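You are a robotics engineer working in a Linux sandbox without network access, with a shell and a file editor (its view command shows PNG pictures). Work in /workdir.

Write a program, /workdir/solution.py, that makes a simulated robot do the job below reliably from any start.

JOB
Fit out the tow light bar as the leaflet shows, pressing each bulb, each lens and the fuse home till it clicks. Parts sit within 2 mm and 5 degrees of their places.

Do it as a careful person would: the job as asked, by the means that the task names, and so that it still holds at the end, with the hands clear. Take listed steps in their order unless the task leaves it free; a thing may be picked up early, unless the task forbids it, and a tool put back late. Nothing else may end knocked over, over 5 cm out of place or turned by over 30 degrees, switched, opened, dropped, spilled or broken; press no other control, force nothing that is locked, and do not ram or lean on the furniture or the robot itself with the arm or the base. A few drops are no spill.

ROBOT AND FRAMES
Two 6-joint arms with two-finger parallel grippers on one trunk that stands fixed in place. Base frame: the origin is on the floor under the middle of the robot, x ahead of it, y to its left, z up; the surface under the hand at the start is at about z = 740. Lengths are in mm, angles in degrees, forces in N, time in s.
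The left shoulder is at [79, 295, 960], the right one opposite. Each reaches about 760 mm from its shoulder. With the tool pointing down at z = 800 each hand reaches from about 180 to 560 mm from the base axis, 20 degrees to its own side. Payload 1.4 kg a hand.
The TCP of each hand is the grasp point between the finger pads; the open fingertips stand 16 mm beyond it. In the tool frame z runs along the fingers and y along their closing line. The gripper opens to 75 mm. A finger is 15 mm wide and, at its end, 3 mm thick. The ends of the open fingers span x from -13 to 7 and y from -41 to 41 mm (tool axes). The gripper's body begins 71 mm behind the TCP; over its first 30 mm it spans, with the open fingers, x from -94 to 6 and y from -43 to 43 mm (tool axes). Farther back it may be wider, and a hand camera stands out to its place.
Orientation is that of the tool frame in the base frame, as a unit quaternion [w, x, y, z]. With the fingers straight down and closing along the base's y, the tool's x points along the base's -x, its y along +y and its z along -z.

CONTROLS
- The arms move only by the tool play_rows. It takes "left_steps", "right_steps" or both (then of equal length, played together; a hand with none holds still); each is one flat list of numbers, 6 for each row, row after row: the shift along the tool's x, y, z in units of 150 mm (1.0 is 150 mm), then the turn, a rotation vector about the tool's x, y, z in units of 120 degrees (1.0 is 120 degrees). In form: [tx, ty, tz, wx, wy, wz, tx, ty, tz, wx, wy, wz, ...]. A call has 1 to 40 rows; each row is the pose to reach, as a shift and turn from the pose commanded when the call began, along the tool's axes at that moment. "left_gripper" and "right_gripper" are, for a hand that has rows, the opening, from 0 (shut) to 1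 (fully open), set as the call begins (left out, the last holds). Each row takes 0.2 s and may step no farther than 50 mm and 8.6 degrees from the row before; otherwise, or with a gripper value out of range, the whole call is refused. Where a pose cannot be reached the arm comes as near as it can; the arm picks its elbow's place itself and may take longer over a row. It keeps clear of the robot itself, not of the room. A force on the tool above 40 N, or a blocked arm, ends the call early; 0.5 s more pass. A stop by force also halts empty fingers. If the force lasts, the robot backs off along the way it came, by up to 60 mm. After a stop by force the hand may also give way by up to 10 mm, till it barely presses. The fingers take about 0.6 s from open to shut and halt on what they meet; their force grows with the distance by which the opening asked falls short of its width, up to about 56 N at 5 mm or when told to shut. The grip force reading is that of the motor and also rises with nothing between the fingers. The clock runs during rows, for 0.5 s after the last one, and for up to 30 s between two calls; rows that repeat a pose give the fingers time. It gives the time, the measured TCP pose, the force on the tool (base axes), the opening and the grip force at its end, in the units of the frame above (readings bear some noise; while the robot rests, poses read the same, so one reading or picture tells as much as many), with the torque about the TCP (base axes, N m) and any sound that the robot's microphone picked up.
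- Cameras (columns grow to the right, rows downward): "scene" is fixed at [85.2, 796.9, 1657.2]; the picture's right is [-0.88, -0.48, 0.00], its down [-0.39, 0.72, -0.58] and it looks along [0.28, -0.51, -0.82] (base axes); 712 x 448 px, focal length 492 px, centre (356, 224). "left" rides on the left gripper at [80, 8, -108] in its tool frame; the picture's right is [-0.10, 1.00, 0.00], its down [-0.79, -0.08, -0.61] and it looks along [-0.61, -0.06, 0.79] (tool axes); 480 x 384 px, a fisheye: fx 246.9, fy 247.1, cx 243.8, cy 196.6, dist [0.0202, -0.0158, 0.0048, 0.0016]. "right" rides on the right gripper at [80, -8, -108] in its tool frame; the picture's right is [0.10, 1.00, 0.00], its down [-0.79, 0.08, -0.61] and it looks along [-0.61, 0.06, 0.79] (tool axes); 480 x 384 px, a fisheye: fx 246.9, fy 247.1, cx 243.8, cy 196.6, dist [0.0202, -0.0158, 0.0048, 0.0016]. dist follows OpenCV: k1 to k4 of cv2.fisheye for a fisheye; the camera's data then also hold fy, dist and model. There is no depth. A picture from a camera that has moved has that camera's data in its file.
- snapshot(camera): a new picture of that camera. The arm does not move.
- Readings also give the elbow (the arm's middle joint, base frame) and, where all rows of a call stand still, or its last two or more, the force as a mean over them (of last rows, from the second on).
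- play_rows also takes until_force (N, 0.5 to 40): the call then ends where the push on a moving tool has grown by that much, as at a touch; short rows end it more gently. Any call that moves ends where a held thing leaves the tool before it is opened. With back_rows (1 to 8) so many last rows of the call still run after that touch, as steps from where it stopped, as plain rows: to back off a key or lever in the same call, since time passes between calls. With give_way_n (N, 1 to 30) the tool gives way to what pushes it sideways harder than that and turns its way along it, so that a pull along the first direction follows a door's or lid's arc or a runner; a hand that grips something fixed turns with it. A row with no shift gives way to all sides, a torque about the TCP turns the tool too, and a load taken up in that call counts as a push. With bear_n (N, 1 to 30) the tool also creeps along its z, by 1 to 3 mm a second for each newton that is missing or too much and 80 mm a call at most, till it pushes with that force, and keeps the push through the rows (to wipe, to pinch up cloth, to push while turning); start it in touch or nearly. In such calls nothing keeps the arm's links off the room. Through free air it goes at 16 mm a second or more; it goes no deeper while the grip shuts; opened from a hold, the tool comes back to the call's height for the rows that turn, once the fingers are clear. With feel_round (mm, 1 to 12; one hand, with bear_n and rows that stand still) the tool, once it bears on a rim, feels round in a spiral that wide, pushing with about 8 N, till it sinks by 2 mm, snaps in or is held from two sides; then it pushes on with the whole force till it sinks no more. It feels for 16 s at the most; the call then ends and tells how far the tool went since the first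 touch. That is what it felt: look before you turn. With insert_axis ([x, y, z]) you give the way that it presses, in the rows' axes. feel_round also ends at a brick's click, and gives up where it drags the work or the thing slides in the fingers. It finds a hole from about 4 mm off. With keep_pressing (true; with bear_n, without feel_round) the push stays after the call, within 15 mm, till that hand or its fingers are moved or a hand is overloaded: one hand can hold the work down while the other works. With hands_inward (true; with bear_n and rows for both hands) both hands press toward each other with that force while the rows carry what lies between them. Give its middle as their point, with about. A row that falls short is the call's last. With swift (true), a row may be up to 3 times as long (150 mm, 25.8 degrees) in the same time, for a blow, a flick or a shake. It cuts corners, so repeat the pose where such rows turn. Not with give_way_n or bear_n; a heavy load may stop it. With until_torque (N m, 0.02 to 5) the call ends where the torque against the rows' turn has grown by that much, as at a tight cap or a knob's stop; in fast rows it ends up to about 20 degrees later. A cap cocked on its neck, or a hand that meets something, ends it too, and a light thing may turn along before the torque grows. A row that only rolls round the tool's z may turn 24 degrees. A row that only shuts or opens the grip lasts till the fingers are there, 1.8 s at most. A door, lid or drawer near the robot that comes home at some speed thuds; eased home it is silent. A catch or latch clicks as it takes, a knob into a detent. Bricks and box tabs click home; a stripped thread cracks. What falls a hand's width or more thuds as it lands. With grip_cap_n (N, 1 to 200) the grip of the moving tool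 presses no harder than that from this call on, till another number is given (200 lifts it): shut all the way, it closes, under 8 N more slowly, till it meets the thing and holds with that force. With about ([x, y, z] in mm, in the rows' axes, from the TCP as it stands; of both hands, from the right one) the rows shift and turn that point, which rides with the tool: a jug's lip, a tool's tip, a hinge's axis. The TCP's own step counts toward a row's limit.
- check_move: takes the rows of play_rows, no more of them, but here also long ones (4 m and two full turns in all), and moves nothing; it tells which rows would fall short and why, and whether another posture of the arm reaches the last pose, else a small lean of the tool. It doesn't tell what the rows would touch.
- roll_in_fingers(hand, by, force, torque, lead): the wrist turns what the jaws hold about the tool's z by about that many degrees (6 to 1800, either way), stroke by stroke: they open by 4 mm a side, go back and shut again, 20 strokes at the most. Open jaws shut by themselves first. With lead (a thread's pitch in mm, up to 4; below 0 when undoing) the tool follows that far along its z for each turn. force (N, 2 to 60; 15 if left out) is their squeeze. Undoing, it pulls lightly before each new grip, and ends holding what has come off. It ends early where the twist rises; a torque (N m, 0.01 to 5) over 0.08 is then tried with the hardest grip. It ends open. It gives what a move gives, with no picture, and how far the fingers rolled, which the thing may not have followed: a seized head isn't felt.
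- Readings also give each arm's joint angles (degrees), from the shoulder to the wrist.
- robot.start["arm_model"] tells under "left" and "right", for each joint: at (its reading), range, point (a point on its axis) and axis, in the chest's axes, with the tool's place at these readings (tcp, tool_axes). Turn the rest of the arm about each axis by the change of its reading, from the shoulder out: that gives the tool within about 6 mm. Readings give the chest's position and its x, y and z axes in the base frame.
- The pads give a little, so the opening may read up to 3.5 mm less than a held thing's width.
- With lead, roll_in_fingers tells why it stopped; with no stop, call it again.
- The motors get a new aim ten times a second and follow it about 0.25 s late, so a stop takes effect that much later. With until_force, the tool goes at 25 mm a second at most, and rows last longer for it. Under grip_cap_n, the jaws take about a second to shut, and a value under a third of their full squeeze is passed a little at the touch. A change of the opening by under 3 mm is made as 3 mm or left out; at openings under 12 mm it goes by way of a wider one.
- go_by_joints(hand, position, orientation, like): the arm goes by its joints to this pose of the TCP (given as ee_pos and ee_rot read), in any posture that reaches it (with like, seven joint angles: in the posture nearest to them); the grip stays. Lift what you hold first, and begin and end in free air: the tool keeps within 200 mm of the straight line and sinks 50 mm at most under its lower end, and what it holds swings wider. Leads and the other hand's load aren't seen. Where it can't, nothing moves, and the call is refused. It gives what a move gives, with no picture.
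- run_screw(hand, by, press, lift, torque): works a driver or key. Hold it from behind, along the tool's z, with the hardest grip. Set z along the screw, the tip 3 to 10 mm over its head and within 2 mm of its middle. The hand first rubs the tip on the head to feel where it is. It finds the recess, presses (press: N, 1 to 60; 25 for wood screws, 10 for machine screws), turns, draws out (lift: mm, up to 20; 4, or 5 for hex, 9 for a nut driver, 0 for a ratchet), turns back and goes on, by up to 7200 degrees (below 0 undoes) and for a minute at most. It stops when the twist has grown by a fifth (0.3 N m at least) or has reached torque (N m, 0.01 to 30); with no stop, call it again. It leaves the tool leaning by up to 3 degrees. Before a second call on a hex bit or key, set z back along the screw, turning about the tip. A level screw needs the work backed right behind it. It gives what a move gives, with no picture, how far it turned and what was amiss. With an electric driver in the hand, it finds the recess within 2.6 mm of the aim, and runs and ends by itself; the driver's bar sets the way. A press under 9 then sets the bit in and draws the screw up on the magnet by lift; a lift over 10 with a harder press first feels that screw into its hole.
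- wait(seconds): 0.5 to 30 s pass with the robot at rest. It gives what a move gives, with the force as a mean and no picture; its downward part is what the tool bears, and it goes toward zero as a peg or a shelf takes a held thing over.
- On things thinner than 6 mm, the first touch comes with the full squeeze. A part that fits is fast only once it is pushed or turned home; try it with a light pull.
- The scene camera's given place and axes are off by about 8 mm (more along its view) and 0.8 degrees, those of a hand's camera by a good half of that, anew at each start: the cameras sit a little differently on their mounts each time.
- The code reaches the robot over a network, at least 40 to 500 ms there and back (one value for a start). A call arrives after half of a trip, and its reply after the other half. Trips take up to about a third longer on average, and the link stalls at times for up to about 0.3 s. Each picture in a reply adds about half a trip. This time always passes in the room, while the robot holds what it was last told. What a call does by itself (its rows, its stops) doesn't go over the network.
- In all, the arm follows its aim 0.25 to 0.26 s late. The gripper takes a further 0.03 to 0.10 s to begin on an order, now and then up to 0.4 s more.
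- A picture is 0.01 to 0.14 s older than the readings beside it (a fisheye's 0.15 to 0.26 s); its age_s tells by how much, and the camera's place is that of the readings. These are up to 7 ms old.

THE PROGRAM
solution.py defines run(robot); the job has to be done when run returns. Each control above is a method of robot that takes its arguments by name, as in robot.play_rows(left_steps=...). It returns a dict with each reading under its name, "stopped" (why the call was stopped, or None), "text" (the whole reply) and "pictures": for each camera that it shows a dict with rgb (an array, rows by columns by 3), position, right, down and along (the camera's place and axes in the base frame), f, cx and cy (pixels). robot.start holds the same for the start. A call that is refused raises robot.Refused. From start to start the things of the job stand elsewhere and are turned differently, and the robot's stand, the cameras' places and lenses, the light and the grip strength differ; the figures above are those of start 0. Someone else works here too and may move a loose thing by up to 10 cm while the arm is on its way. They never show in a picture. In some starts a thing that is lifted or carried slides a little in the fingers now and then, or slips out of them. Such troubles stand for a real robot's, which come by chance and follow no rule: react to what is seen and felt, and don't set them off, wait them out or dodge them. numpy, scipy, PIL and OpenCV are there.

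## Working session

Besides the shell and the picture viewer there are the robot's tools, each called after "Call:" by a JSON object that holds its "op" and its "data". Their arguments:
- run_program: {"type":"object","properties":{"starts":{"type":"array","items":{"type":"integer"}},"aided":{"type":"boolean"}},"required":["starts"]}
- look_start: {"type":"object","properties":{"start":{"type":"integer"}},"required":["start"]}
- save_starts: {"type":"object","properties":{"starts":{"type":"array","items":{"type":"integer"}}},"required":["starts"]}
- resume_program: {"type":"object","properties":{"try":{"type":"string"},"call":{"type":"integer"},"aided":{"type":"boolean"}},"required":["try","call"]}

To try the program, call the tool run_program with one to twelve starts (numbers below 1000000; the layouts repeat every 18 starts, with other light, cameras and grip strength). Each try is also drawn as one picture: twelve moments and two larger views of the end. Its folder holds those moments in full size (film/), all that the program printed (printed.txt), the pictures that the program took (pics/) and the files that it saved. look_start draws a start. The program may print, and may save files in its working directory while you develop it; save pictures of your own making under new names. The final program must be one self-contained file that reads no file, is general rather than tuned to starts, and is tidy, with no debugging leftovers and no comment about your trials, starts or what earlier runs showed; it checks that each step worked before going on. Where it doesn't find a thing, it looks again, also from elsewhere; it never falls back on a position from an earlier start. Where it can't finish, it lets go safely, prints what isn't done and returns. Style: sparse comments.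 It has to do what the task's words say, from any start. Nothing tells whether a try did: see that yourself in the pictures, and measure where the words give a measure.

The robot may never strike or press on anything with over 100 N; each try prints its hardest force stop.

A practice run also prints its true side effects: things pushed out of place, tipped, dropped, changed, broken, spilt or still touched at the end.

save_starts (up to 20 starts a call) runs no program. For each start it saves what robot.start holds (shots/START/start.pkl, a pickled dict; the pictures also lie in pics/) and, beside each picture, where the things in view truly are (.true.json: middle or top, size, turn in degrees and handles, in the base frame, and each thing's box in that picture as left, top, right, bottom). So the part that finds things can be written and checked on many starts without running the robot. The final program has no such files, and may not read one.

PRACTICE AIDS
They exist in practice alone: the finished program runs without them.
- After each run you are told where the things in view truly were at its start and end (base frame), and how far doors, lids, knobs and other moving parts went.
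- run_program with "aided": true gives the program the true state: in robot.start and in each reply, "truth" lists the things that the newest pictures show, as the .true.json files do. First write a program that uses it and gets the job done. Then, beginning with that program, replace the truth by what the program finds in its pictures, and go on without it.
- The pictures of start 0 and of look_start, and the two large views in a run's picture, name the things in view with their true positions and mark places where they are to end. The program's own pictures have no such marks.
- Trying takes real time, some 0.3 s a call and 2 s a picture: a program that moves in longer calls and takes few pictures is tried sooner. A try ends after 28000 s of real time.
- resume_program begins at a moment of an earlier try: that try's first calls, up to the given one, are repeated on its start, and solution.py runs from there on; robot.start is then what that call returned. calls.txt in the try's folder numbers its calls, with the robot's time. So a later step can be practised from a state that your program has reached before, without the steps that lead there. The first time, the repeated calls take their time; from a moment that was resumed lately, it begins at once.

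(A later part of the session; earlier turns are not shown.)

```bash
cd /workdir && wc -l src/*.py && cat build.py && cat devtail.py && cat x7.py && cat ed.py
```

```text
  147 src/a_geo.py
  166 src/b_view.py
   78 src/c_bar.py
   53 src/d_hand.py
   90 src/e_model.py
  191 src/f_parts.py
  202 src/g_scene.py
  161 src/h_arm.py
   63 src/i_survey.py
  224 src/j_plan.py
  409 src/k_job.py
 1784 total
"""python build.py [tail.py]: concatenates src (+ an experiment tail) + dev logging; 'final' leaves logging out."""
import glob,sys
a=sys.argv[1:]
files=sorted(glob.glob('/workdir/src/[a-z]_*.py'))
s=''.join(open(f).read() for f in files)
if a!=['final']:
    for t in a: s+='\n\n'+open(t).read()
    s+=open('/workdir/devtail.py').read()
open('/workdir/solution.py','w').write(s)
compile(s,'solution.py','exec');print(len(s.splitlines()),'lines')


import pickle, traceback
np.set_printoptions(linewidth=200, suppress=True, precision=1)
class Logged:
    def __init__(s, robot):
        s.robot, s.start, s.Refused, s.log = robot, robot.start, robot.Refused, []
    def __getattr__(s, name):
        def call(**kw):
            if JOBS:
                job = JOBS[0]
                STATES[len(s.log)] = dict(loose=[(p.kind.name, p.pose.copy()) for p in job.scene.loose], base=job.scene.robot_base, rack=job.scene.rack, leaflet=job.scene.leaflet,
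                    **{a.side: dict(pose=a.pose, aim=a.aim.copy(), q=a.q, fix=a.fix.copy(), mount=a.model.mount(), base=a.model.base, values=a.model.values.copy(), guess=a.model.guess.copy(), load=a.load and (a.load.kind.name, a.load.pose.copy())) for a in job.arms})
            try:
                r = getattr(s.robot, name)(**kw)
            except s.Refused as e:
                s.log.append((name, kw, {'refused': str(e)}))
                raise
            s.log.append((name, kw, r))
            return r
        return call
def fmt(w):
    if isinstance(w, (float, np.floating)): return f'{w:.2f}'
    if isinstance(w, (np.ndarray, list)): return '[' + ' '.join(f'{x:.1f}' for x in np.ravel(w)) + ']'
    return str(w)
LINES = []
def note(*words):
    LINES.append(f'{len(ROBOT.log)} ' + ' '.join(map(fmt, words)))
JOBS, STATES = [], {}
_init = Job.__init__
def init(self, robot):
    _init(self, robot); JOBS.append(self)
Job.__init__ = init
_run = run
NOTES = {}
def run(robot):
    global ROBOT
    robot = ROBOT = Logged(robot)
    try:
        _run(robot)
    except Exception:
        print(traceback.format_exc()[-1500:])
    finally:
        pickle.dump((robot.start, robot.log), open('calls.pkl', 'wb'))
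        open('log.txt', 'w').write('\n'.join(LINES) + '\n')
        pickle.dump(NOTES, open('notes.pkl', 'wb'))
        pickle.dump(STATES, open('states.pkl', 'wb'))
# experiment: in some starts, open the fingers in mid-carry now and then
_go = Job.go
SAB = dict(n=0)
def go(self, arm, q, opening=FULL_OPENING):
    if 'rnd' not in SAB:
        SAB['rnd'] = np.random.default_rng(int(abs(arm.robot.start['left_ee_pos'][0] * 10 + arm.robot.start['right_ee_pos'][1] * 70)))
        SAB['on'] = SAB['rnd'].random() < SHARE
    rnd = SAB['rnd']
    if arm.load and SAB['on'] and SAB['n'] < 3 and rnd.random() < 0.17:
        SAB['n'] += 1
        self.park(self.arms[arm is self.arms[0]])
        way = route(arm, self.scene, q, arm.opening)
        way = np.vstack([np.linspace(a, b, 10) for a, b in zip([arm.q] + way, way)])
        stop = rnd.integers(len(way) * 3 // 4)
        arm.follow(list(way[9:stop:10]) + [way[stop]])
        note("TROUBLE", "SABOTAGE", arm.load.kind.name, arm.foot)
        arm.grip(FULL_OPENING, 6)
        arm.grip(0, 6)
    _go(self, arm, q, opening)
Job.go = go
SHARE = 0.4
def sub(f,a,b,n=1):
    f='/workdir/src/'+f if '/' not in f else f
    s=open(f).read();assert s.count(a)>=1,(f,a);assert n==0 or s.count(a)==n,(s.count(a),a);open(f,'w').write(s.replace(a,b))
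```

```bash
cd /workdir && cat src/k_job.py
```

```text
# ----------------------------------------------------------------- the job

PARKED_SWIVEL = 65 * DEG
CLEAR_OF_RING = RING_Z + 9.0


def note(*words):
    pass


class Job:
    def __init__(self, robot):
        self.arms = [Arm(robot, "left"), Arm(robot, "right")]
        self.scene = Scene(self.arms[0].model.robot_base())
        self.random = np.random.default_rng(1)
        self.planner = Planner(self.arms, self.scene, self.random)
        self.steps = leaflet_steps()
        self.place = np.zeros(3)    # where the part being handled was last known to be
        self.clicks = 0             # those heard before it came to the bar

    # Getting about

    def park(self, arm):
        parked = tucked(arm.outward * PARKED_SWIVEL)
        if np.abs(arm.q - parked).max() > 8 * DEG:
            known = arm.model.sightings
            arm.follow(route(arm, self.scene, parked, arm.opening) if known else [tucked(arm.q[0]), parked])

    def go(self, arm, q, opening=FULL_OPENING):
        self.park(self.arms[arm is self.arms[0]])
        waypoints = route(arm, self.scene, q, arm.opening if arm.load else max(opening, arm.opening))
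        arm.follow(waypoints, opening=None if arm.load else opening)

    def look(self, arm):
        """A view, with the arm's pose corrected by the bar where that shows."""
        view = arm.look()
        solids = self.scene.parts()
        if arm.load:
            solids += [Solid(arm.pose @ arm.load.pose, *body) for body in arm.load.kind.bodies]
        fit = fit_bar(view, np.eye(4), [2, 2, 2, 0.005, 0.005, 0.005], (5, 3, 2, 1.5), solids)
        note("bar", fit.hits, fit.share, apply(fit.pose, arm.pose[None, :3, 3])[0] - arm.pose[:3, 3])
        if fit.hits > 60 and fit.share > 0.4:
            view.pose = inv(fit.pose) @ view.pose
            arm.model.learn(arm.q, view.pose, fit.information)
            arm.fix = view.pose @ inv(arm.model.tool(arm.q) @ arm.model.mount())
        return view

    # Finding things

    def sight_bar(self, arm, views):
        """Looks for the bar with an arm whose errors are not yet known."""
        view = arm.look()
        views.append(view)
        fit, rival = sorted(search_bar(view), key=lambda fit: abs(fit.pose[1, 3]) if arm.model.sightings else -fit.hits)[:2]
        note("sight", arm.side, fit.hits, fit.share, rival.hits, fit.pose[:3, 3])
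        if fit.hits < 80 or fit.share < 0.45:
            return False
        if arm.model.sightings or rival.hits < 0.87 * fit.hits:
            arm.model.learn(arm.q, inv(fit.pose) @ view.pose, fit.information)
        else:
            arm.model.guess = inv(fit.pose) @ arm.model.guess
        return True

    def find_bar(self, views):
        for swivel, arm in itertools.product((-20, 10, -50, -35, -5, 30), self.arms):
            self.park(self.arms[arm is self.arms[0]])
            arm.follow([tucked(arm.q[0]), tucked(arm.outward * swivel * DEG)], opening=FULL_OPENING)
            arm.model.learn_mount(arm.snapshot(), arm.opening)
            if self.sight_bar(arm, views):
                return arm
        raise Trouble("the bar is not in sight")

    def calibrate(self, arm, views):
        for _ in range(16):
            if len(arm.model.sightings) >= 7:
                return
            known = [arm.q] + [sighting[0] for sighting in arm.model.sightings]
            self.go(arm, Lookouts(arm, self.scene, self.random).for_bar(known))
            if not arm.model.mount_known:
                arm.model.learn_mount(arm.snapshot(), arm.opening)
            self.sight_bar(arm, views)
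        if len(arm.model.sightings) < 3:
            raise Trouble(f"the {arm.side} camera does not make out the bar")

    def survey(self, arm, points, views, most):
        for q in Lookouts(arm, self.scene, self.random).covering(points, views, most):
            self.go(arm, q)
            views.append(self.look(arm))

    def own_side(self, arm):
        points = np.vstack([table_grid(35.0, 8).reshape(-1, 3), corners((-58, 50), range(-280, 231, 12), (8,))])
        return points[(points[:, 0] < 240) & (arm.outward * (points[:, 1] - self.scene.robot_base[1, 3]) > -40)]

    def begin(self):
        for arm in self.arms:
            arm.model.learn_mount(arm.robot.start["pictures"][arm.side], arm.opening)
        views = []
        first = self.find_bar(views)
        for arm in sorted(self.arms, key=lambda arm: arm is not first):
            self.scene.robot_base = first.model.robot_base()
            if not arm.model.sightings and arm is not first:
                arm.model.guess = self.scene.robot_base @ arm.model.base
            self.calibrate(arm, views)
            for view in views:
                view.pose = view.arm.model.tool(view.q) @ view.arm.model.mount()
            self.survey(arm, self.own_side(arm), views, 7)
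        self.scene.robot_base = np.mean([arm.model.robot_base() for arm in self.arms], axis=0)
        self.scene.place_furniture(views)
        self.scene.update(views)
        return True

    def search(self):
        views = []
        for arm in self.arms:
            self.survey(arm, self.own_side(arm), views, 9)
        self.scene.place_furniture(views)
        self.scene.update(views)

    def inspect(self, arm, place, radius, most):
        views = []
        self.survey(arm, np.r_[place[:2], 8] + np.vstack([circle(r, 12) for r in (radius, radius / 2)]), views, most)
        self.scene.update(views)

    # Taking and putting down

    def check_load(self, arm, view=None):
        """Makes sure that the part is still held, and sees how."""
        load = arm.load
        self.place = (arm.pose @ load.pose)[:3, 3]
        if arm.opening < 0.6 * load.kind.width:
            arm.load = None
            raise Trouble(f"lost the {load.kind.name}")
        if view is not None:
            view = copy.copy(view)
            view.pose = arm.model.mount()
            pose, strength = match(view, load.pose, load.kind.details(view, load.pose), load.kind.slack, self.random)
            note("held", strength, pose[:3, 3] - load.place, untwist(pose @ inv(load.pose))[3:] / DEG)
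            load.pose = pose

    def hover(self, move):
        """Comes over the part, and sees that it lies as planned and has room round it."""
        arm, part, scene = move.arm, move.part, self.scene
        planned, above = part.pose, arm.model.joints(shift(z=HOVER) @ part.pose @ move.grip)
        self.go(arm, above)
        scene.update([self.look(arm)])
        note("hover", part.belief, 100 * part.clarity)
        if part in scene.loose and part.clarity < 0.2 and not part.on_bar:
            self.inspect(arm, part.place, 25, 2)
            self.go(arm, above)
            self.look(arm)
        if part not in scene.loose or norm((part.pose - planned)[:3, 3]) > 15:
            raise Trouble(f"the {part.kind.name} is no longer there")
        note("take", (part.pose - planned)[:3, 3], part.belief, 100 * part.clarity)
        if strain(arm, part.pose[None] @ move.grip, move.opening, scene.obstacles(but=part)) > move.cost + 8:
            raise Trouble(f"no room to take the {part.kind.name} this way")

    def take(self, move):
        arm, part = move.arm, move.part
        self.place = part.place
        self.hover(move)
        tool = part.pose @ move.grip
        arm.glide(shift(z=HOVER - 10) @ tool, opening=move.opening)
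        for height, within in ((28, 1.5), (0, 0.9)):
            arm.glide(shift(z=height) @ tool, 8.0)
            arm.settle(shift(z=height) @ tool, within)
        note("at", (arm.pose - tool)[:3, 3])
        if norm((arm.pose - tool)[:3, 3]) > 4:
            raise Trouble(f"the fingers do not get round the {part.kind.name}")
        arm.grip(0, 7, grip_cap_n=part.kind.squeeze)
        note("width", arm.opening)
        if not move.width - 5 < arm.opening < (move.width + 2 if move.slot else move.opening - 4):
            raise Trouble(f"the {part.kind.name} is not between the fingers as it should be")
        held = inv(arm.pose) @ part.pose
        held[1, 3] = inv(move.grip)[1, 3]
        self.scene.loose.remove(part)
        arm.load = Part(part.kind, held)
        arm.rise(30)
        self.check_load(arm, arm.look() if move.slot else None)
        arm.glide(shift(z=HOVER) @ tool)

    def release(self, arm):
        """Lets go of the load, and leaves it upward."""
        self.check_load(arm)
        arm.relax()
        arm.grip(arm.opening + 2 * FINGER_GAP + 2)
        arm.load = None
        arm.rise(HOVER - 5)

    def set_down(self, move):
        arm, kind = move.arm, move.arm.load.kind
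        tool = move.goal @ inv(arm.load.pose)
        self.go(arm, arm.model.joints(shift(z=HOVER) @ tool))
        self.check_load(arm)
        view = self.look(arm)
        view.cover(kind.hull, arm.pose @ arm.load.pose, 8)
        self.scene.update([view])
        if room(tool[None], arm.balls(move.opening), self.scene.obstacles())[0] < 2:
            raise Trouble("the spot is taken")
        arm.glide(shift(z=12) @ tool)
        arm.glide(tool, 4.0)
        arm.settle(tool, 1.5, 2)
        self.release(arm)
        if move.goal[2, 2] > np.cos(kind.lying) + 0.5:
            kind = kind.righted
        self.scene.loose.append(Part(kind, kind.resting(*move.goal[:2, 3], np.arctan2(*move.goal[1::-1, 2])), 1.0))
        arm.grip(FULL_OPENING)
        self.scene.update([self.look(arm)])

    # Fitting

    def lower(self, move, offset):
        """Lowers the load at an offset from its slot till it is deep enough or held up. Gives the way of its foot."""
        arm, slot = move.arm, move.slot
        fingers = hand_balls(arm.opening, arm.model.mount())[:len(FINGER_POINTS), :3]
        depth = max(slot.home + slot.drop, CLEAR_OF_RING - apply(move.tool_at(0), fingers)[:, 2].min())
        arm.glide(shift(*offset) @ move.tool_at(slot.mouth + 6), 5.0)
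        arm.settle(shift(*offset) @ move.tool_at(slot.mouth + 4), 0.7)
        trail = [arm.foot]
        while len(trail) < 15 and trail[-1][2] > depth + 1.5:
            if trail[-1][2] < slot.mouth - 3:
                offset = (trail[-1] - slot.place)[:2]
            arm.reach(shift(*offset) @ move.tool_at(max(trail[-1][2] - 4, depth - 1)), 2.0)
            trail.append(arm.foot)
            note(" step", offset, arm.foot - slot.place * (1, 1, 0), arm.reading[arm.side + "_ft_force"])
            if arm.push > slot.touch and trail[-1][2] > trail[-2][2] - 2:
                break
        return np.array(trail), trail[-1][2] <= depth + 1.5

    def insert(self, move):
        """Feels for the slot's mouth by touches, each where the mouth most likely is, and lets go once the load is in."""
        arm, slot = move.arm, move.slot
        self.go(arm, arm.model.joints(move.tool_at(slot.home + HOVER)))
        if slot.kind.width < 50:
            arm.glide(move.tool_at(slot.mouth + 18))
        self.check_load(arm, self.look(arm))
        if slot.kind.width > 50:
            arm.settle(move.tool_at(slot.home + 55), 1.5)
        offsets = np.array(list(itertools.product(np.arange(-6, 6.1, 0.5), repeat=2)))
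        odds = (1 + (norm(offsets, axis=1) / 2.2) ** 2 + (offsets @ arm.pose[:2, 1] / 2.2) ** 2) ** -2

        def nearness(points):
            return np.exp(-0.5 * (norm(offsets[:, None] - points, axis=-1).min(axis=1) / 1.1) ** 2)

        for _ in range(9):
            offset = offsets[np.argmax(odds)]
            trail, deep = self.lower(move, offset)
            if not deep and slot.holds(arm.foot):
                self.check_load(arm, arm.look())
                deep = (arm.pose @ arm.load.pose)[2, 2] > np.cos(6 * DEG)
            if deep:
                note("end", arm.foot - slot.place * (1, 1, 0), arm.push)
                return self.release(arm)
            note("touch", offset, arm.foot - slot.place * (1, 1, 0), arm.push)
            contacts = trail[trail[:, 2] < max(trail[-1, 2], slot.mouth) + 1] - slot.place
            odds *= (1 - 0.9 * nearness(contacts[:, :2])) * (1 - 0.4 * nearness(offset[None]))
            arm.glide(shift(z=slot.mouth + 12 - arm.foot[2]) @ arm.pose, 6.0, 0.0)
            self.check_load(arm, arm.look())
        raise Trouble(f"{slot.name} does not go in")

    def press_home(self, part, last):
        """Pushes on the part's top with the fingertips, harder and harder till it clicks."""
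        arm, tool = self.planner.pressing(part, last)
        top = tool[:3] @ np.r_[PRESS_POINT, 1]

        def tip():
            return arm.pose[:3] @ np.r_[PRESS_POINT, 1]

        self.go(arm, arm.model.joints(shift(z=40) @ tool), PRESS_OPENING)
        self.look(arm)
        arm.glide(shift(z=16) @ tool)
        arm.settle(shift(z=12) @ tool, 1.2, 2)
        arm.reach(shift(z=-12) @ tool, 4.0)
        height = tip()[2] - top[2]
        note("contact", arm.side, np.arccos(-tool[2, 2]) / DEG, tip() - top, arm.push)
        for force in np.arange(8, HARDEST_PRESS + 1, 4) if -5 < height < 14 else ():
            if self.has_clicked() or tip()[2] < top[2] - 18 or norm((tip() - top)[:2]) > 12:
                break
            arm.press(shift(z=tip()[2] - top[2]) @ tool, top, force)
            note(" press", force, tip() - top, arm.reading[arm.side + "_ft_force"], self.has_clicked())
        arm.press(arm.pose, top, 0.0, 12.0)
        arm.rise(HOVER - 20)
        return height > -5

    def has_clicked(self):
        return sum(arm.clicks for arm in self.arms) > self.clicks

    def find_cup(self, part, arm):
        """Sees whether a cup is on the socket, and how it sits."""
        above = arm.q
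        for _ in range(2):
            view = self.look(arm)
            if is_covered(view, part.place * (1, 1, 0)):
                sigmas = [(1, 1, 1, 0.03, 0.03, 0.01), (2, 2, 3, 0.15, 0.15, 0.01)]
                pose, strength = match(view, part.pose, CUP.details(view, part.pose), sigmas, self.random)
                note("seated", strength, pose[:3, 3] - part.place, np.arccos(pose[2, 2]) / DEG)
                if pose[2, 3] > part.place[2] + 4 or pose[2, 2] < np.cos(8 * DEG):
                    part.pose = pose
                return True
            self.go(arm, Lookouts(arm, self.scene, self.random).covering(part.place + circle(20, 12), [], 1)[0])
        return False

    def finish(self, slot, arm):
        """Sees to it that what was left at a slot is home; if it is not, it counts as loose again."""
        part = Part(slot.kind, slot.pose, 1.5)
        self.scene.fitted.append(part)
        for _ in range(2):
            there = self.attempt(self.find_cup if slot.kind is CUP else self.press_home, part, arm)
            if there and np.allclose(part.pose, slot.pose) if slot.kind is CUP else self.has_clicked():
                return True
            if there is False:
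                break
            self.planner.mishaps.append(copy.copy(part))
        self.scene.fitted.remove(part)
        if there is not False:
            self.scene.loose.append(part)
        note("TROUBLE", slot.name, "is not home", there)
        self.scene.expect_fallen(slot.kind)
        self.attempt(self.inspect, arm, slot.place, 110, 3)
        return False

    # The work

    def carry(self, move):
        self.take(move)
        (self.insert if move.slot else self.set_down)(move)
        return True

    def get_clear(self, arm):
        """Frees the hand after trouble. A part that is down in a slot, or stuck, is left where it is."""
        arm.relax()
        if arm.load:
            self.check_load(arm)
            if any(slot.holds(arm.foot) for slot in self.steps[0]):
                self.release(arm)
        elif arm.opening < FULL_OPENING - 6 and arm.pose[2, 3] < 75:
            arm.grip(arm.opening + 2 * FINGER_GAP)
        for _ in range(4):
            higher = shift(z=min(30, 135 - arm.pose[2, 3])) @ arm.pose
            if arm.pose[2, 3] < 110 and joint_room(arm.joints(higher)) > -3 * DEG:
                arm.reach(higher, 8.0)
        if arm.load:
            self.check_load(arm, arm.look())
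            self.set_down(self.planner.laying(arm))

    def attempt(self, step, *arguments):
        """Gives what the step gives; after trouble, None, with both hands empty and clear."""
        try:
            return step(*arguments)
        except Trouble as trouble:
            note("TROUBLE", trouble)
        for arm in self.arms:
            for tries_left in range(4, -1, -1):
                try:
                    self.get_clear(arm)
                    break
                except Trouble as trouble:
                    note("TROUBLE", "in recovery:", trouble)
                    if not tries_left:
                        raise

    def advance(self):
        """Makes one move, and tells whether it filled a slot."""
        slots, move = self.steps[0], self.planner.next_move(self.steps)
        if move.part is None:
            note("TROUBLE", "none to be had", slots[0].kind.name)
            self.scene.expect_fallen(slots[0].kind)
            self.attempt(self.search)
            return False
        note("MOVE", move.part.kind.name, move.part.place, move.arm.side, move.cost, move.slot.name if move.slot else move.goal[:3, 3], np.arccos(-(move.goal @ move.grip)[2, 2]) / DEG)
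        self.clicks = sum(arm.clicks for arm in self.arms)
        carried = self.attempt(self.carry, move)
        if not carried:
            self.planner.mishaps.append(copy.copy(move.part))
        if not carried and move.part not in self.scene.loose:
            self.scene.expect_fallen(move.part.kind)
        for slot in slots:
            if norm((slot.place - self.place)[:2]) < 15:
                if move.part in self.scene.loose:
                    self.scene.loose.remove(move.part)
                if self.finish(slot, move.arm):
                    slots.remove(slot)
                    return True
        if not carried:
            self.attempt(self.inspect, move.arm, self.place, 130, 4)
        return False

    def work(self):
        if not any(self.attempt(self.begin) for _ in range(3)):
            raise Trouble("the table could not be surveyed")
        while self.steps:
            if not any(self.advance() for _ in range(12)):
                raise Trouble(f"no {self.steps[0][0].kind.name} could be fitted")
            self.steps = [slots for slots in self.steps if slots]


def run(robot):
    job = Job(robot)
    try:
        job.work()
    except Trouble as trouble:
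        print("Stopped:", trouble)
        print("Not fitted:", ", ".join(slot.name for slots in job.steps for slot in slots))
    for arm in job.arms:
        try:
            job.park(arm)
        except Trouble as trouble:
            print("Not parked:", trouble)
```

```bash
cd /workdir && cat src/a_geo.py src/b_view.py src/c_bar.py
```

```text
"""Fits out the tow light bar: reflector cups, bulbs, lenses, fuse.

Lengths are in mm. Things are placed in the bar's frame: origin on the table
under the middle socket, x away from the robot, y to the left, z up.
"""
import copy
import itertools
import re
from dataclasses import dataclass, replace

import cv2
import numpy as np
from numpy.linalg import inv, norm
from scipy.spatial.transform import Rotation

DEG = np.pi / 180
UP = np.array([0.0, 0.0, 1.0])
TABLE_Z = 740.0


# ---------------------------------------------------------------- geometry

def unit(v):
    return v / (norm(v, axis=-1, keepdims=True) + 1e-12)


def dot(a, b):
    return np.sum(a * b, axis=-1)


def wrap(angle):
    return (angle + np.pi) % (2 * np.pi) - np.pi


def rot(vector):
    vector = np.asarray(vector, float)
    return Rotation.from_rotvec(vector.reshape(-1, 3)).as_matrix().reshape(vector.shape + (3,))


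def frame(R=np.eye(3), p=(0, 0, 0)):
    R, p = np.asarray(R, float), np.asarray(p, float)
    T = np.zeros(np.broadcast_shapes(R.shape[:-2], p.shape[:-1]) + (4, 4))
    T[..., :3, :3], T[..., :3, 3], T[..., 3, 3] = R, p, 1
    return T


def shift(x=0.0, y=0.0, z=0.0):
    return frame(p=(x, y, z))


def spin(angle):
    return frame(rot(np.multiply.outer(angle, UP)))


def twist(x):
    return frame(rot(x[..., 3:]), x[..., :3])


def untwist(T):
    turn = Rotation.from_matrix(T[..., :3, :3].reshape(-1, 3, 3)).as_rotvec()
    return np.concatenate([T[..., :3, 3], turn.reshape(T.shape[:-2] + (3,))], axis=-1)


def apply(T, points):
    return points @ np.swapaxes(T[..., :3, :3], -1, -2) + T[..., None, :3, 3]


def tool_axes(heading, tilt):
    """Fingers leaning from straight down toward the heading, closing level."""
    heading, tilt = np.broadcast_arrays(heading, tilt)
    ahead = np.stack([np.cos(heading), np.sin(heading), 0 * heading], -1)
    z = ahead * np.sin(tilt)[..., None] - UP * np.cos(tilt)[..., None]
    y = np.cross(UP, ahead)
    return np.stack([np.cross(y, z), y, z], -1)


def circle(radius, n, z=0.0):
    a = np.linspace(0, 2 * np.pi, n, endpoint=False)
    return np.c_[radius * np.cos(a), radius * np.sin(a), np.full(n, z)]


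def corners(xs, ys, zs):
    return np.array(list(itertools.product(xs, ys, zs)), float)


# -------------------------------------------------------------- kinematics

SHOULDER, UPPER_ARM, FOREARM, WRIST, TOOL_X, TOOL_Z = 20.0, 264.0, 252.25, 74.0, 44.0, 166.3
JOINT_LOW = np.array([-140, -25, -158, -99, -84, -115]) * DEG
JOINT_HIGH = np.array([140, 170, -8, 71, 84, 115]) * DEG
JOINT_STIFFNESS = np.array([80, 80, 80, 10, 10, 10]) * 1000.0


def chain(q):
    """Tool pose, joint points and joint axes, from the shoulder's upright axis."""
    swivel, side, roll = q[..., 0], q[..., 4, None], q[..., 5, None]
    out = np.stack([np.cos(swivel), np.sin(swivel), 0 * swivel], -1)
    left = np.cross(UP, out)
    slope = np.cumsum(q[..., 1:4], axis=-1)[..., None]
    links = np.cos(slope) * out[..., None, :] + np.sin(slope) * UP
    shoulder = SHOULDER * out
    elbow = shoulder + UPPER_ARM * links[..., 0, :]
    wrist = elbow + FOREARM * links[..., 1, :]
    hub = wrist + WRIST * links[..., 2, :]
    hinge = np.cross(links[..., 2, :], left)
    z = np.cos(side) * links[..., 2, :] + np.sin(side) * left
    x = -np.cos(roll) * hinge - np.sin(roll) * np.cross(z, hinge)
    pose = frame(np.stack([x, np.cross(z, x), z], -1), hub + TOOL_X * x + TOOL_Z * z)
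    points = np.stack([0 * out, shoulder, elbow, wrist, hub, hub], -2)
    axes = np.stack([0 * out + UP, -left, -left, -left, np.cross(links[..., 2, :], left), z], -2)
    return pose, points, axes


def joints_for(T):
    """Joint angles for tool poses; a pose out of reach gets a straight elbow."""
    x, z = T[..., :3, 0], T[..., :3, 2]
    hub = T[..., :3, 3] - TOOL_X * x - TOOL_Z * z
    swivel = np.arctan2(hub[..., 1], hub[..., 0])
    out = np.stack([np.cos(swivel), np.sin(swivel), 0 * swivel], -1)
    left = np.cross(UP, out)
    last = np.arctan2(z[..., 2], dot(z, out))
    last = wrap(last + np.pi / 2) - np.pi / 2
    hinge = -np.sin(last)[..., None] * out + np.cos(last)[..., None] * UP
    reach = dot(hub, out) - WRIST * np.cos(last) - SHOULDER
    rise = hub[..., 2] - WRIST * np.sin(last)
    cosine = (reach ** 2 + rise ** 2 - UPPER_ARM ** 2 - FOREARM ** 2) / (2 * UPPER_ARM * FOREARM)
    bend = np.arccos(np.clip(cosine, -1, 1))
    first = np.arctan2(rise, reach) + np.arctan2(FOREARM * np.sin(bend), UPPER_ARM + FOREARM * np.cos(bend))
    side = np.arcsin(np.clip(dot(z, left), -1, 1))
    roll = np.arctan2(-dot(x, np.cross(z, hinge)), -dot(x, hinge))
    return np.stack([swivel, first, -bend, last - first + bend, side, roll], -1)


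def joint_room(q):
    return np.minimum(q - JOINT_LOW, JOINT_HIGH - q).min(axis=-1)


def jacobian(q, point):
    _, points, axes = chain(q)
    return np.vstack([np.cross(axes, point - points).T, axes.T])


TUCKED = joints_for(frame(tool_axes(0.0, 10 * DEG), (300, 0, 10)))


def tucked(swivel):
    return np.r_[swivel, TUCKED[1:]]


# ------------------------------------------------------------------ vision

GREY = np.array([0.4, 0.45, 0.15])
COOL = np.array([0.0, 0.3, 0.7])


class View:
    """A fisheye picture and the pose that it was taken from."""

    def __init__(self, picture, pose):
        self.rgb = cv2.GaussianBlur(picture["rgb"].astype(np.float32), (0, 0), 0.6)
        self.focal = np.array([picture["f"], picture["fy"]])
        self.centre = np.array([picture["cx"], picture["cy"]])
        self.dist = np.r_[np.asarray(picture["dist"])[::-1], 1.0]
        self.pose = pose
        rows, columns = np.indices(self.rgb.shape[:2])
        self.free = (np.hypot(columns - self.centre[0], rows - self.centre[1]) < 262).astype(np.uint8)

    def pixels(self, points, pose=np.eye(4)):
        """Where points, given in the frame of a pose, show in the picture."""
        T = inv(self.pose) @ pose
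        local = points @ T[:3, :3].T + T[:3, 3]
        off = norm(local[..., :2], axis=-1) + 1e-9
        angle = np.arctan2(off, local[..., 2])
        scale = angle * np.polyval(self.dist, angle ** 2) / off
        return local[..., :2] * scale[..., None] * self.focal + self.centre

    def rays(self, pixels):
        flat = (pixels - self.centre) / self.focal
        bent = norm(flat, axis=-1, keepdims=True) + 1e-9
        angle = bent
        for _ in range(4):
            angle = bent / np.polyval(self.dist, angle ** 2)
        return np.concatenate([flat / bent * np.sin(angle), np.cos(angle)], -1) @ self.pose[:3, :3].T

    def on_level(self, pixels, z):
        rays, eye = self.rays(pixels), self.pose[:3, 3]
        return eye + rays * (z - eye[2]) / np.minimum(rays[..., 2:], -1e-3)

    def eye(self, pose):
        return (inv(pose) @ self.pose[:, 3])[:3]

    def colours(self, pixels):
        return sample(self.rgb, pixels, cv2.INTER_CUBIC)

    def is_free(self, pixels):
        return sample(self.free, pixels, cv2.INTER_NEAREST) > 0

    def cover(self, points, pose, margin):
        """Marks the convex outline of something in the foreground as hiding what is behind."""
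        hull = cv2.convexHull(self.pixels(points, pose).round().astype(np.int32))
        cv2.fillConvexPoly(self.free, hull, 0)
        cv2.polylines(self.free, [hull], True, 0, 2 * margin + 1)


def sample(image, pixels, method):
    grid = pixels.reshape(-1, pixels.shape[-2] if pixels.ndim > 2 else 1, 2).astype(np.float32)
    if not grid.size:
        return np.zeros(pixels.shape[:-1] + image.shape[2:])
    return cv2.remap(image, grid, None, method).reshape(pixels.shape[:-1] + image.shape[2:])


# An edge sample is a row: its point, the direction across it, and the mix of
# red, green and blue that rises in that direction.

def creases(points, tangents, mix, radius=0.0, face=(0, 0, 0)):
    extra = np.r_[mix, radius, face]
    return np.c_[points, tangents, np.tile(extra, (len(points), 1))]


def straight(a, b, n, mix, **more):
    a, b = np.array(a, float), np.array(b, float)
    points = a + (b - a) * (np.arange(n)[:, None] + 0.5) / n
    return creases(points, np.tile(unit(b - a), (n, 1)), mix, **more)


def round_crease(centre, radius, n, mix, sense=1, bead=0.0):
    ring = circle(1.0, n)
    return creases(centre + radius * ring, sense * np.cross(UP, ring), mix, bead)


def seen_from(eye, table):
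    """Edge samples of creases and round beads."""
    points, face = table[:, :3], table[:, 10:13]
    across = unit(np.cross(points - eye, table[:, 3:6]))
    facing = dot(unit(eye - points), face) >= 0.1 * norm(face, axis=1)
    return np.c_[points + across * table[:, 9:10], across, table[:, 6:9]][facing]


def silhouette(eye, points, mix, spacing=2.0):
    """Edge samples round the outline of a convex body."""
    ahead = unit(points.mean(axis=0) - eye)
    across = np.linalg.svd(ahead[None])[2][1:]
    flat = (points - eye) @ across.T / ((points - eye) @ ahead)[:, None]
    hull = points[cv2.convexHull(1000 * flat.astype(np.float32), returnPoints=False).ravel()]
    steps = np.roll(hull, -1, axis=0) - hull
    lengths = norm(np.cross(steps, ahead), axis=1)
    ends = np.cumsum(lengths)
    at = np.arange(spacing / 2, ends[-1], spacing)
    side = np.searchsorted(ends, at)
    found = hull[side] + steps[side] * (1 - (ends[side] - at) / lengths[side])[:, None]
    out = unit(np.cross(found - eye, steps[side]))
    out *= np.sign(dot(out, found - points.mean(axis=0)))[:, None]
    return np.c_[found, out, np.tile(mix, (len(found), 1))]


def find_edges(view, pose, edges, reach, least):
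    """Offsets in pixels to the real edges, their slopes by the pose, and which were found."""
    points, across = edges[:, :3], edges[:, 3:6]
    size = norm(points - view.eye(pose), axis=1, keepdims=True) / view.focal[0]
    steps = np.arange(-reach - 1, reach + 1.01, 0.5)
    lines = view.pixels(points[:, None] + (across * size)[:, None] * steps[:, None], pose)
    profile = dot(view.colours(lines), edges[:, None, 6:9])
    rise, steps = profile[:, 2:] - profile[:, :-2], steps[1:-1]
    best = np.argmax((rise * (1 - 0.3 * np.abs(steps) / reach))[:, 1:-1], axis=1) + 1
    each = np.arange(len(edges))
    before, peak, after = rise[each, best - 1], rise[each, best], rise[each, best + 1]
    offset = steps[best] + 0.25 * (after - before) / np.maximum(2 * peak - before - after, 1e-3)
    found = (peak > least) & (peak >= np.maximum(before, after)) & view.is_free(lines[each, best + 1])
    return np.where(found, offset, 0), np.c_[across, np.cross(points, across)] / size, found


class Fit:
    """Moves a pose till its outline lies on the edges in the views; sigma is its freedom along the outer axes."""

    def __init__(self, views, pose, outline, sigma, reaches, least=8.0):
        start, axes = pose, np.kron(np.eye(2), pose[:3, :3])
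        prior = axes.T @ np.diag(1 / np.square(sigma)) @ axes
        for reach in reaches:
            parts = [find_edges(view, pose, outline(view, pose), reach, least) for view in views]
            offset, slope, found = (np.concatenate(part) for part in zip(*parts))
            offset, slope = offset[found], slope[found]
            drift, step = untwist(inv(start) @ pose), np.zeros(6)
            for scale in np.geomspace(reach / 2, 0.25 + reach / 12, 5):
                weight = 1 / (1 + ((offset - slope @ step) / scale) ** 2) / (0.5 + reach / 4) ** 2
                self.information = slope.T @ (slope * weight[:, None])
                step = np.linalg.solve(self.information + prior, slope.T @ (weight * offset) - prior @ drift)
            pose = pose @ twist(step)
        self.pose = pose
        self.hits = int(np.sum(np.abs(offset - slope @ step) < 0.7))
        self.share = self.hits / max(len(found), 1)


def match(view, pose, edges, sigmas, random):
    """The likeliest pose near a given one by edges of any colour, and how strong they are there.

    The first sigma is the usual error along the outer axes; the others are believed if the picture is clear.
    """
    edges = edges[view.is_free(view.pixels(edges[:, :3], pose))]
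    pixel = edges[:, 3:6] * norm(edges[:, :3] - view.eye(pose), axis=1, keepdims=True) / view.focal[0]
    origin, results = shift(*pose[:3, 3]), [(-np.inf, pose, 0.0)]
    for sigma in sigmas if len(edges) > 10 else ():
        mean, spread = np.zeros(6), np.diag(np.square(sigma))
        for span in (1.2, 0.8, 0.6, 0.6, 0.6):
            trials = random.multivariate_normal(mean, spread, 800)
            poses = origin @ twist(trials) @ inv(origin) @ pose
            outer, inner = (view.colours(view.pixels(apply(poses, edges[:, :3] + way * pixel))) for way in (span, -span))
            contrast = norm(outer - inner, axis=-1) / span
            strength = np.mean(contrast / (contrast + 30), axis=-1)
            score = 100 * strength - 3 * np.log1p(np.sum((trials / sigmas[0]) ** 2, axis=1) / 4)
            best = np.argsort(-score)[:30]
            mean, spread = trials[best].mean(axis=0), 2 * np.cov(trials[best].T)
        results.append((score[best[0]], origin @ twist(mean) @ inv(origin) @ pose, strength[best[0]]))
    return max(results, key=lambda result: result[0])[1:]


# ----------------------------------------------------------------- the bar

PITCH, BAR_TOP, SOCKET_TOP, RING_Z = 85.0, 38.9, 53.8, 41.9
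BAR_X, BAR_Y = (-48.3, 37.3), (-279.4, 229.8)
HOLDER = np.array([0.0, -244.8, 53.7])
SOCKETS = np.array([[0, (i - 2) * PITCH, 0] for i in range(5)], float)


def bar_creases():
    rows = []
    front = dict(face=(-1, 0, 0))
    for i, socket in enumerate(SOCKETS):
        rows += [round_crease(socket + RING_Z * UP, 28.16, 24, GREY, sense, 2.77) for sense in (1, -1)]
        rows.append(round_crease(socket + SOCKET_TOP * UP, 6.98, 12, GREY))
        left = 204.8 - 98.81 * i
        stripe = [(-48.2, left, 32.1), (-48.2, left - 64.3, 32.1), (-48.2, left - 64.3, 17.4), (-48.2, left, 17.4)]
        rows += [straight(stripe[k], stripe[(k + 1) % 4], 6 - 2 * (k % 2), -COOL, **front) for k in range(4)]
    (near, far), (right, left), z = BAR_X, BAR_Y, BAR_TOP - 3
    rows += [straight((far - 3, right + 8, z), (far - 3, left - 8, z), 50, -COOL, radius=3),
             straight((far - 8, left - 3, z), (near + 8, left - 3, z), 10, -COOL, radius=3, face=(0, -1, 0)),
             straight((near + 8, right + 3, z), (far - 8, right + 3, z), 10, -COOL, radius=3, face=(0, 1, 0))]
    block = HOLDER[:2] + np.array([(-7.5, 17.45), (-7.5, -17.45), (7.5, -17.45), (7.5, 17.45)])
    for a, b in zip(block, np.roll(block, -1, axis=0)):
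        out, n = np.cross(np.r_[unit(b - a), 0], UP), int(norm(b - a) / 3.4)
        rows += [straight(np.r_[a, BAR_TOP], np.r_[b, BAR_TOP], n, GREY, face=out),
                 straight(np.r_[a, HOLDER[2]], np.r_[b, HOLDER[2]], n, GREY, face=-out)]
    return np.vstack(rows)


BAR_CREASES = bar_creases()


def fit_bar(view, pose, sigma, reaches, solids=()):
    eye = view.eye(pose)
    edges = seen_from(eye, BAR_CREASES)
    keep = view.is_free(view.pixels(edges[:, :3], pose)) & (norm(edges[:, :3] - eye, axis=1) < 520)
    for solid in solids:
        keep &= ~solid.hides(eye, edges[:, :3], 1.0)
    return Fit([view], pose, lambda *_: edges[keep], sigma, reaches)


def is_covered(view, socket):
    """Whether the white floor round a socket is hidden by the dark mirror of a cup."""
    floor = socket + np.vstack([circle(radius, 36, BAR_TOP) for radius in (14, 17, 20)])
    floor = floor[~Solid(shift(*socket), *rod(11, 0, SOCKET_TOP + 1)).hides(view.pose[:3, 3], floor, 2)]
    inside, around = (view.colours(pixels[view.is_free(pixels)])[:, 2]
                      for pixels in map(view.pixels, (floor, socket + circle(35, 48, BAR_TOP))))
    return min(len(inside), len(around)) > 15 and np.mean(inside < 0.3 * np.percentile(around, 75)) > 0.1


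def ring_pairs(view):
    """Pairs of neighbouring black rings, best first, from a plan view at their height."""
    cell, xs, ys = 2.0, np.arange(-260, 260, 2.0), np.arange(-700, 700, 2.0)
    grid = np.stack(np.broadcast_arrays(xs[:, None], ys, RING_Z), -1)
    plan = (view.colours(view.pixels(grid)) @ COOL).astype(np.float32)
    radius = cell * np.hypot(*(np.indices((37, 37)) - 18))
    ring = -np.exp(-((radius - 28) / 4) ** 2) - 0.7 * (radius < 9)
    match = cv2.matchTemplate(plan, ring.astype(np.float32), cv2.TM_CCOEFF)
    peaks = np.argwhere(match == cv2.dilate(match, np.ones((21, 21))))
    peaks = peaks[np.argsort(-match[tuple(peaks.T)])[:25]]
    centres, scores = grid[tuple(peaks.T + 18)], match[tuple(peaks.T)]
    pairs = [(min(scores[i], scores[k]), i, k) for i, k in itertools.permutations(range(len(peaks)), 2)
             if 68 < centres[k, 1] - centres[i, 1] < 104 and abs(centres[k, 0] - centres[i, 0]) < 30]
    return [(centres[i], centres[k]) for _, i, k in sorted(pairs, reverse=True)]


def search_bar(view):
    """Fits of the bar, a socket apart from each other, when the view's pose is only roughly known."""
    eye, guesses = view.pose[:3, 3], [np.eye(4)]
    for a, b in ring_pairs(view)[:3]:
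        a, b = (eye + (p - eye) * PITCH / norm(b - a) for p in (a, b))
        turn = spin(np.arctan2(a[0] - b[0], b[1] - a[1]))
        guesses += [shift(*a) @ turn @ shift(*-(socket + RING_Z * UP)) for socket in SOCKETS[:4]]
    sigma = [10, 10, 10, 0.05, 0.05, 0.05]
    best = max((fit_bar(view, guess, sigma, (8, 5, 3, 2)) for guess in guesses), key=lambda fit: fit.hits)
    return [fit_bar(view, best.pose @ shift(y=n * PITCH), sigma, (6, 4, 3, 2, 1.5, 1.5)) for n in range(-3, 4)]
```

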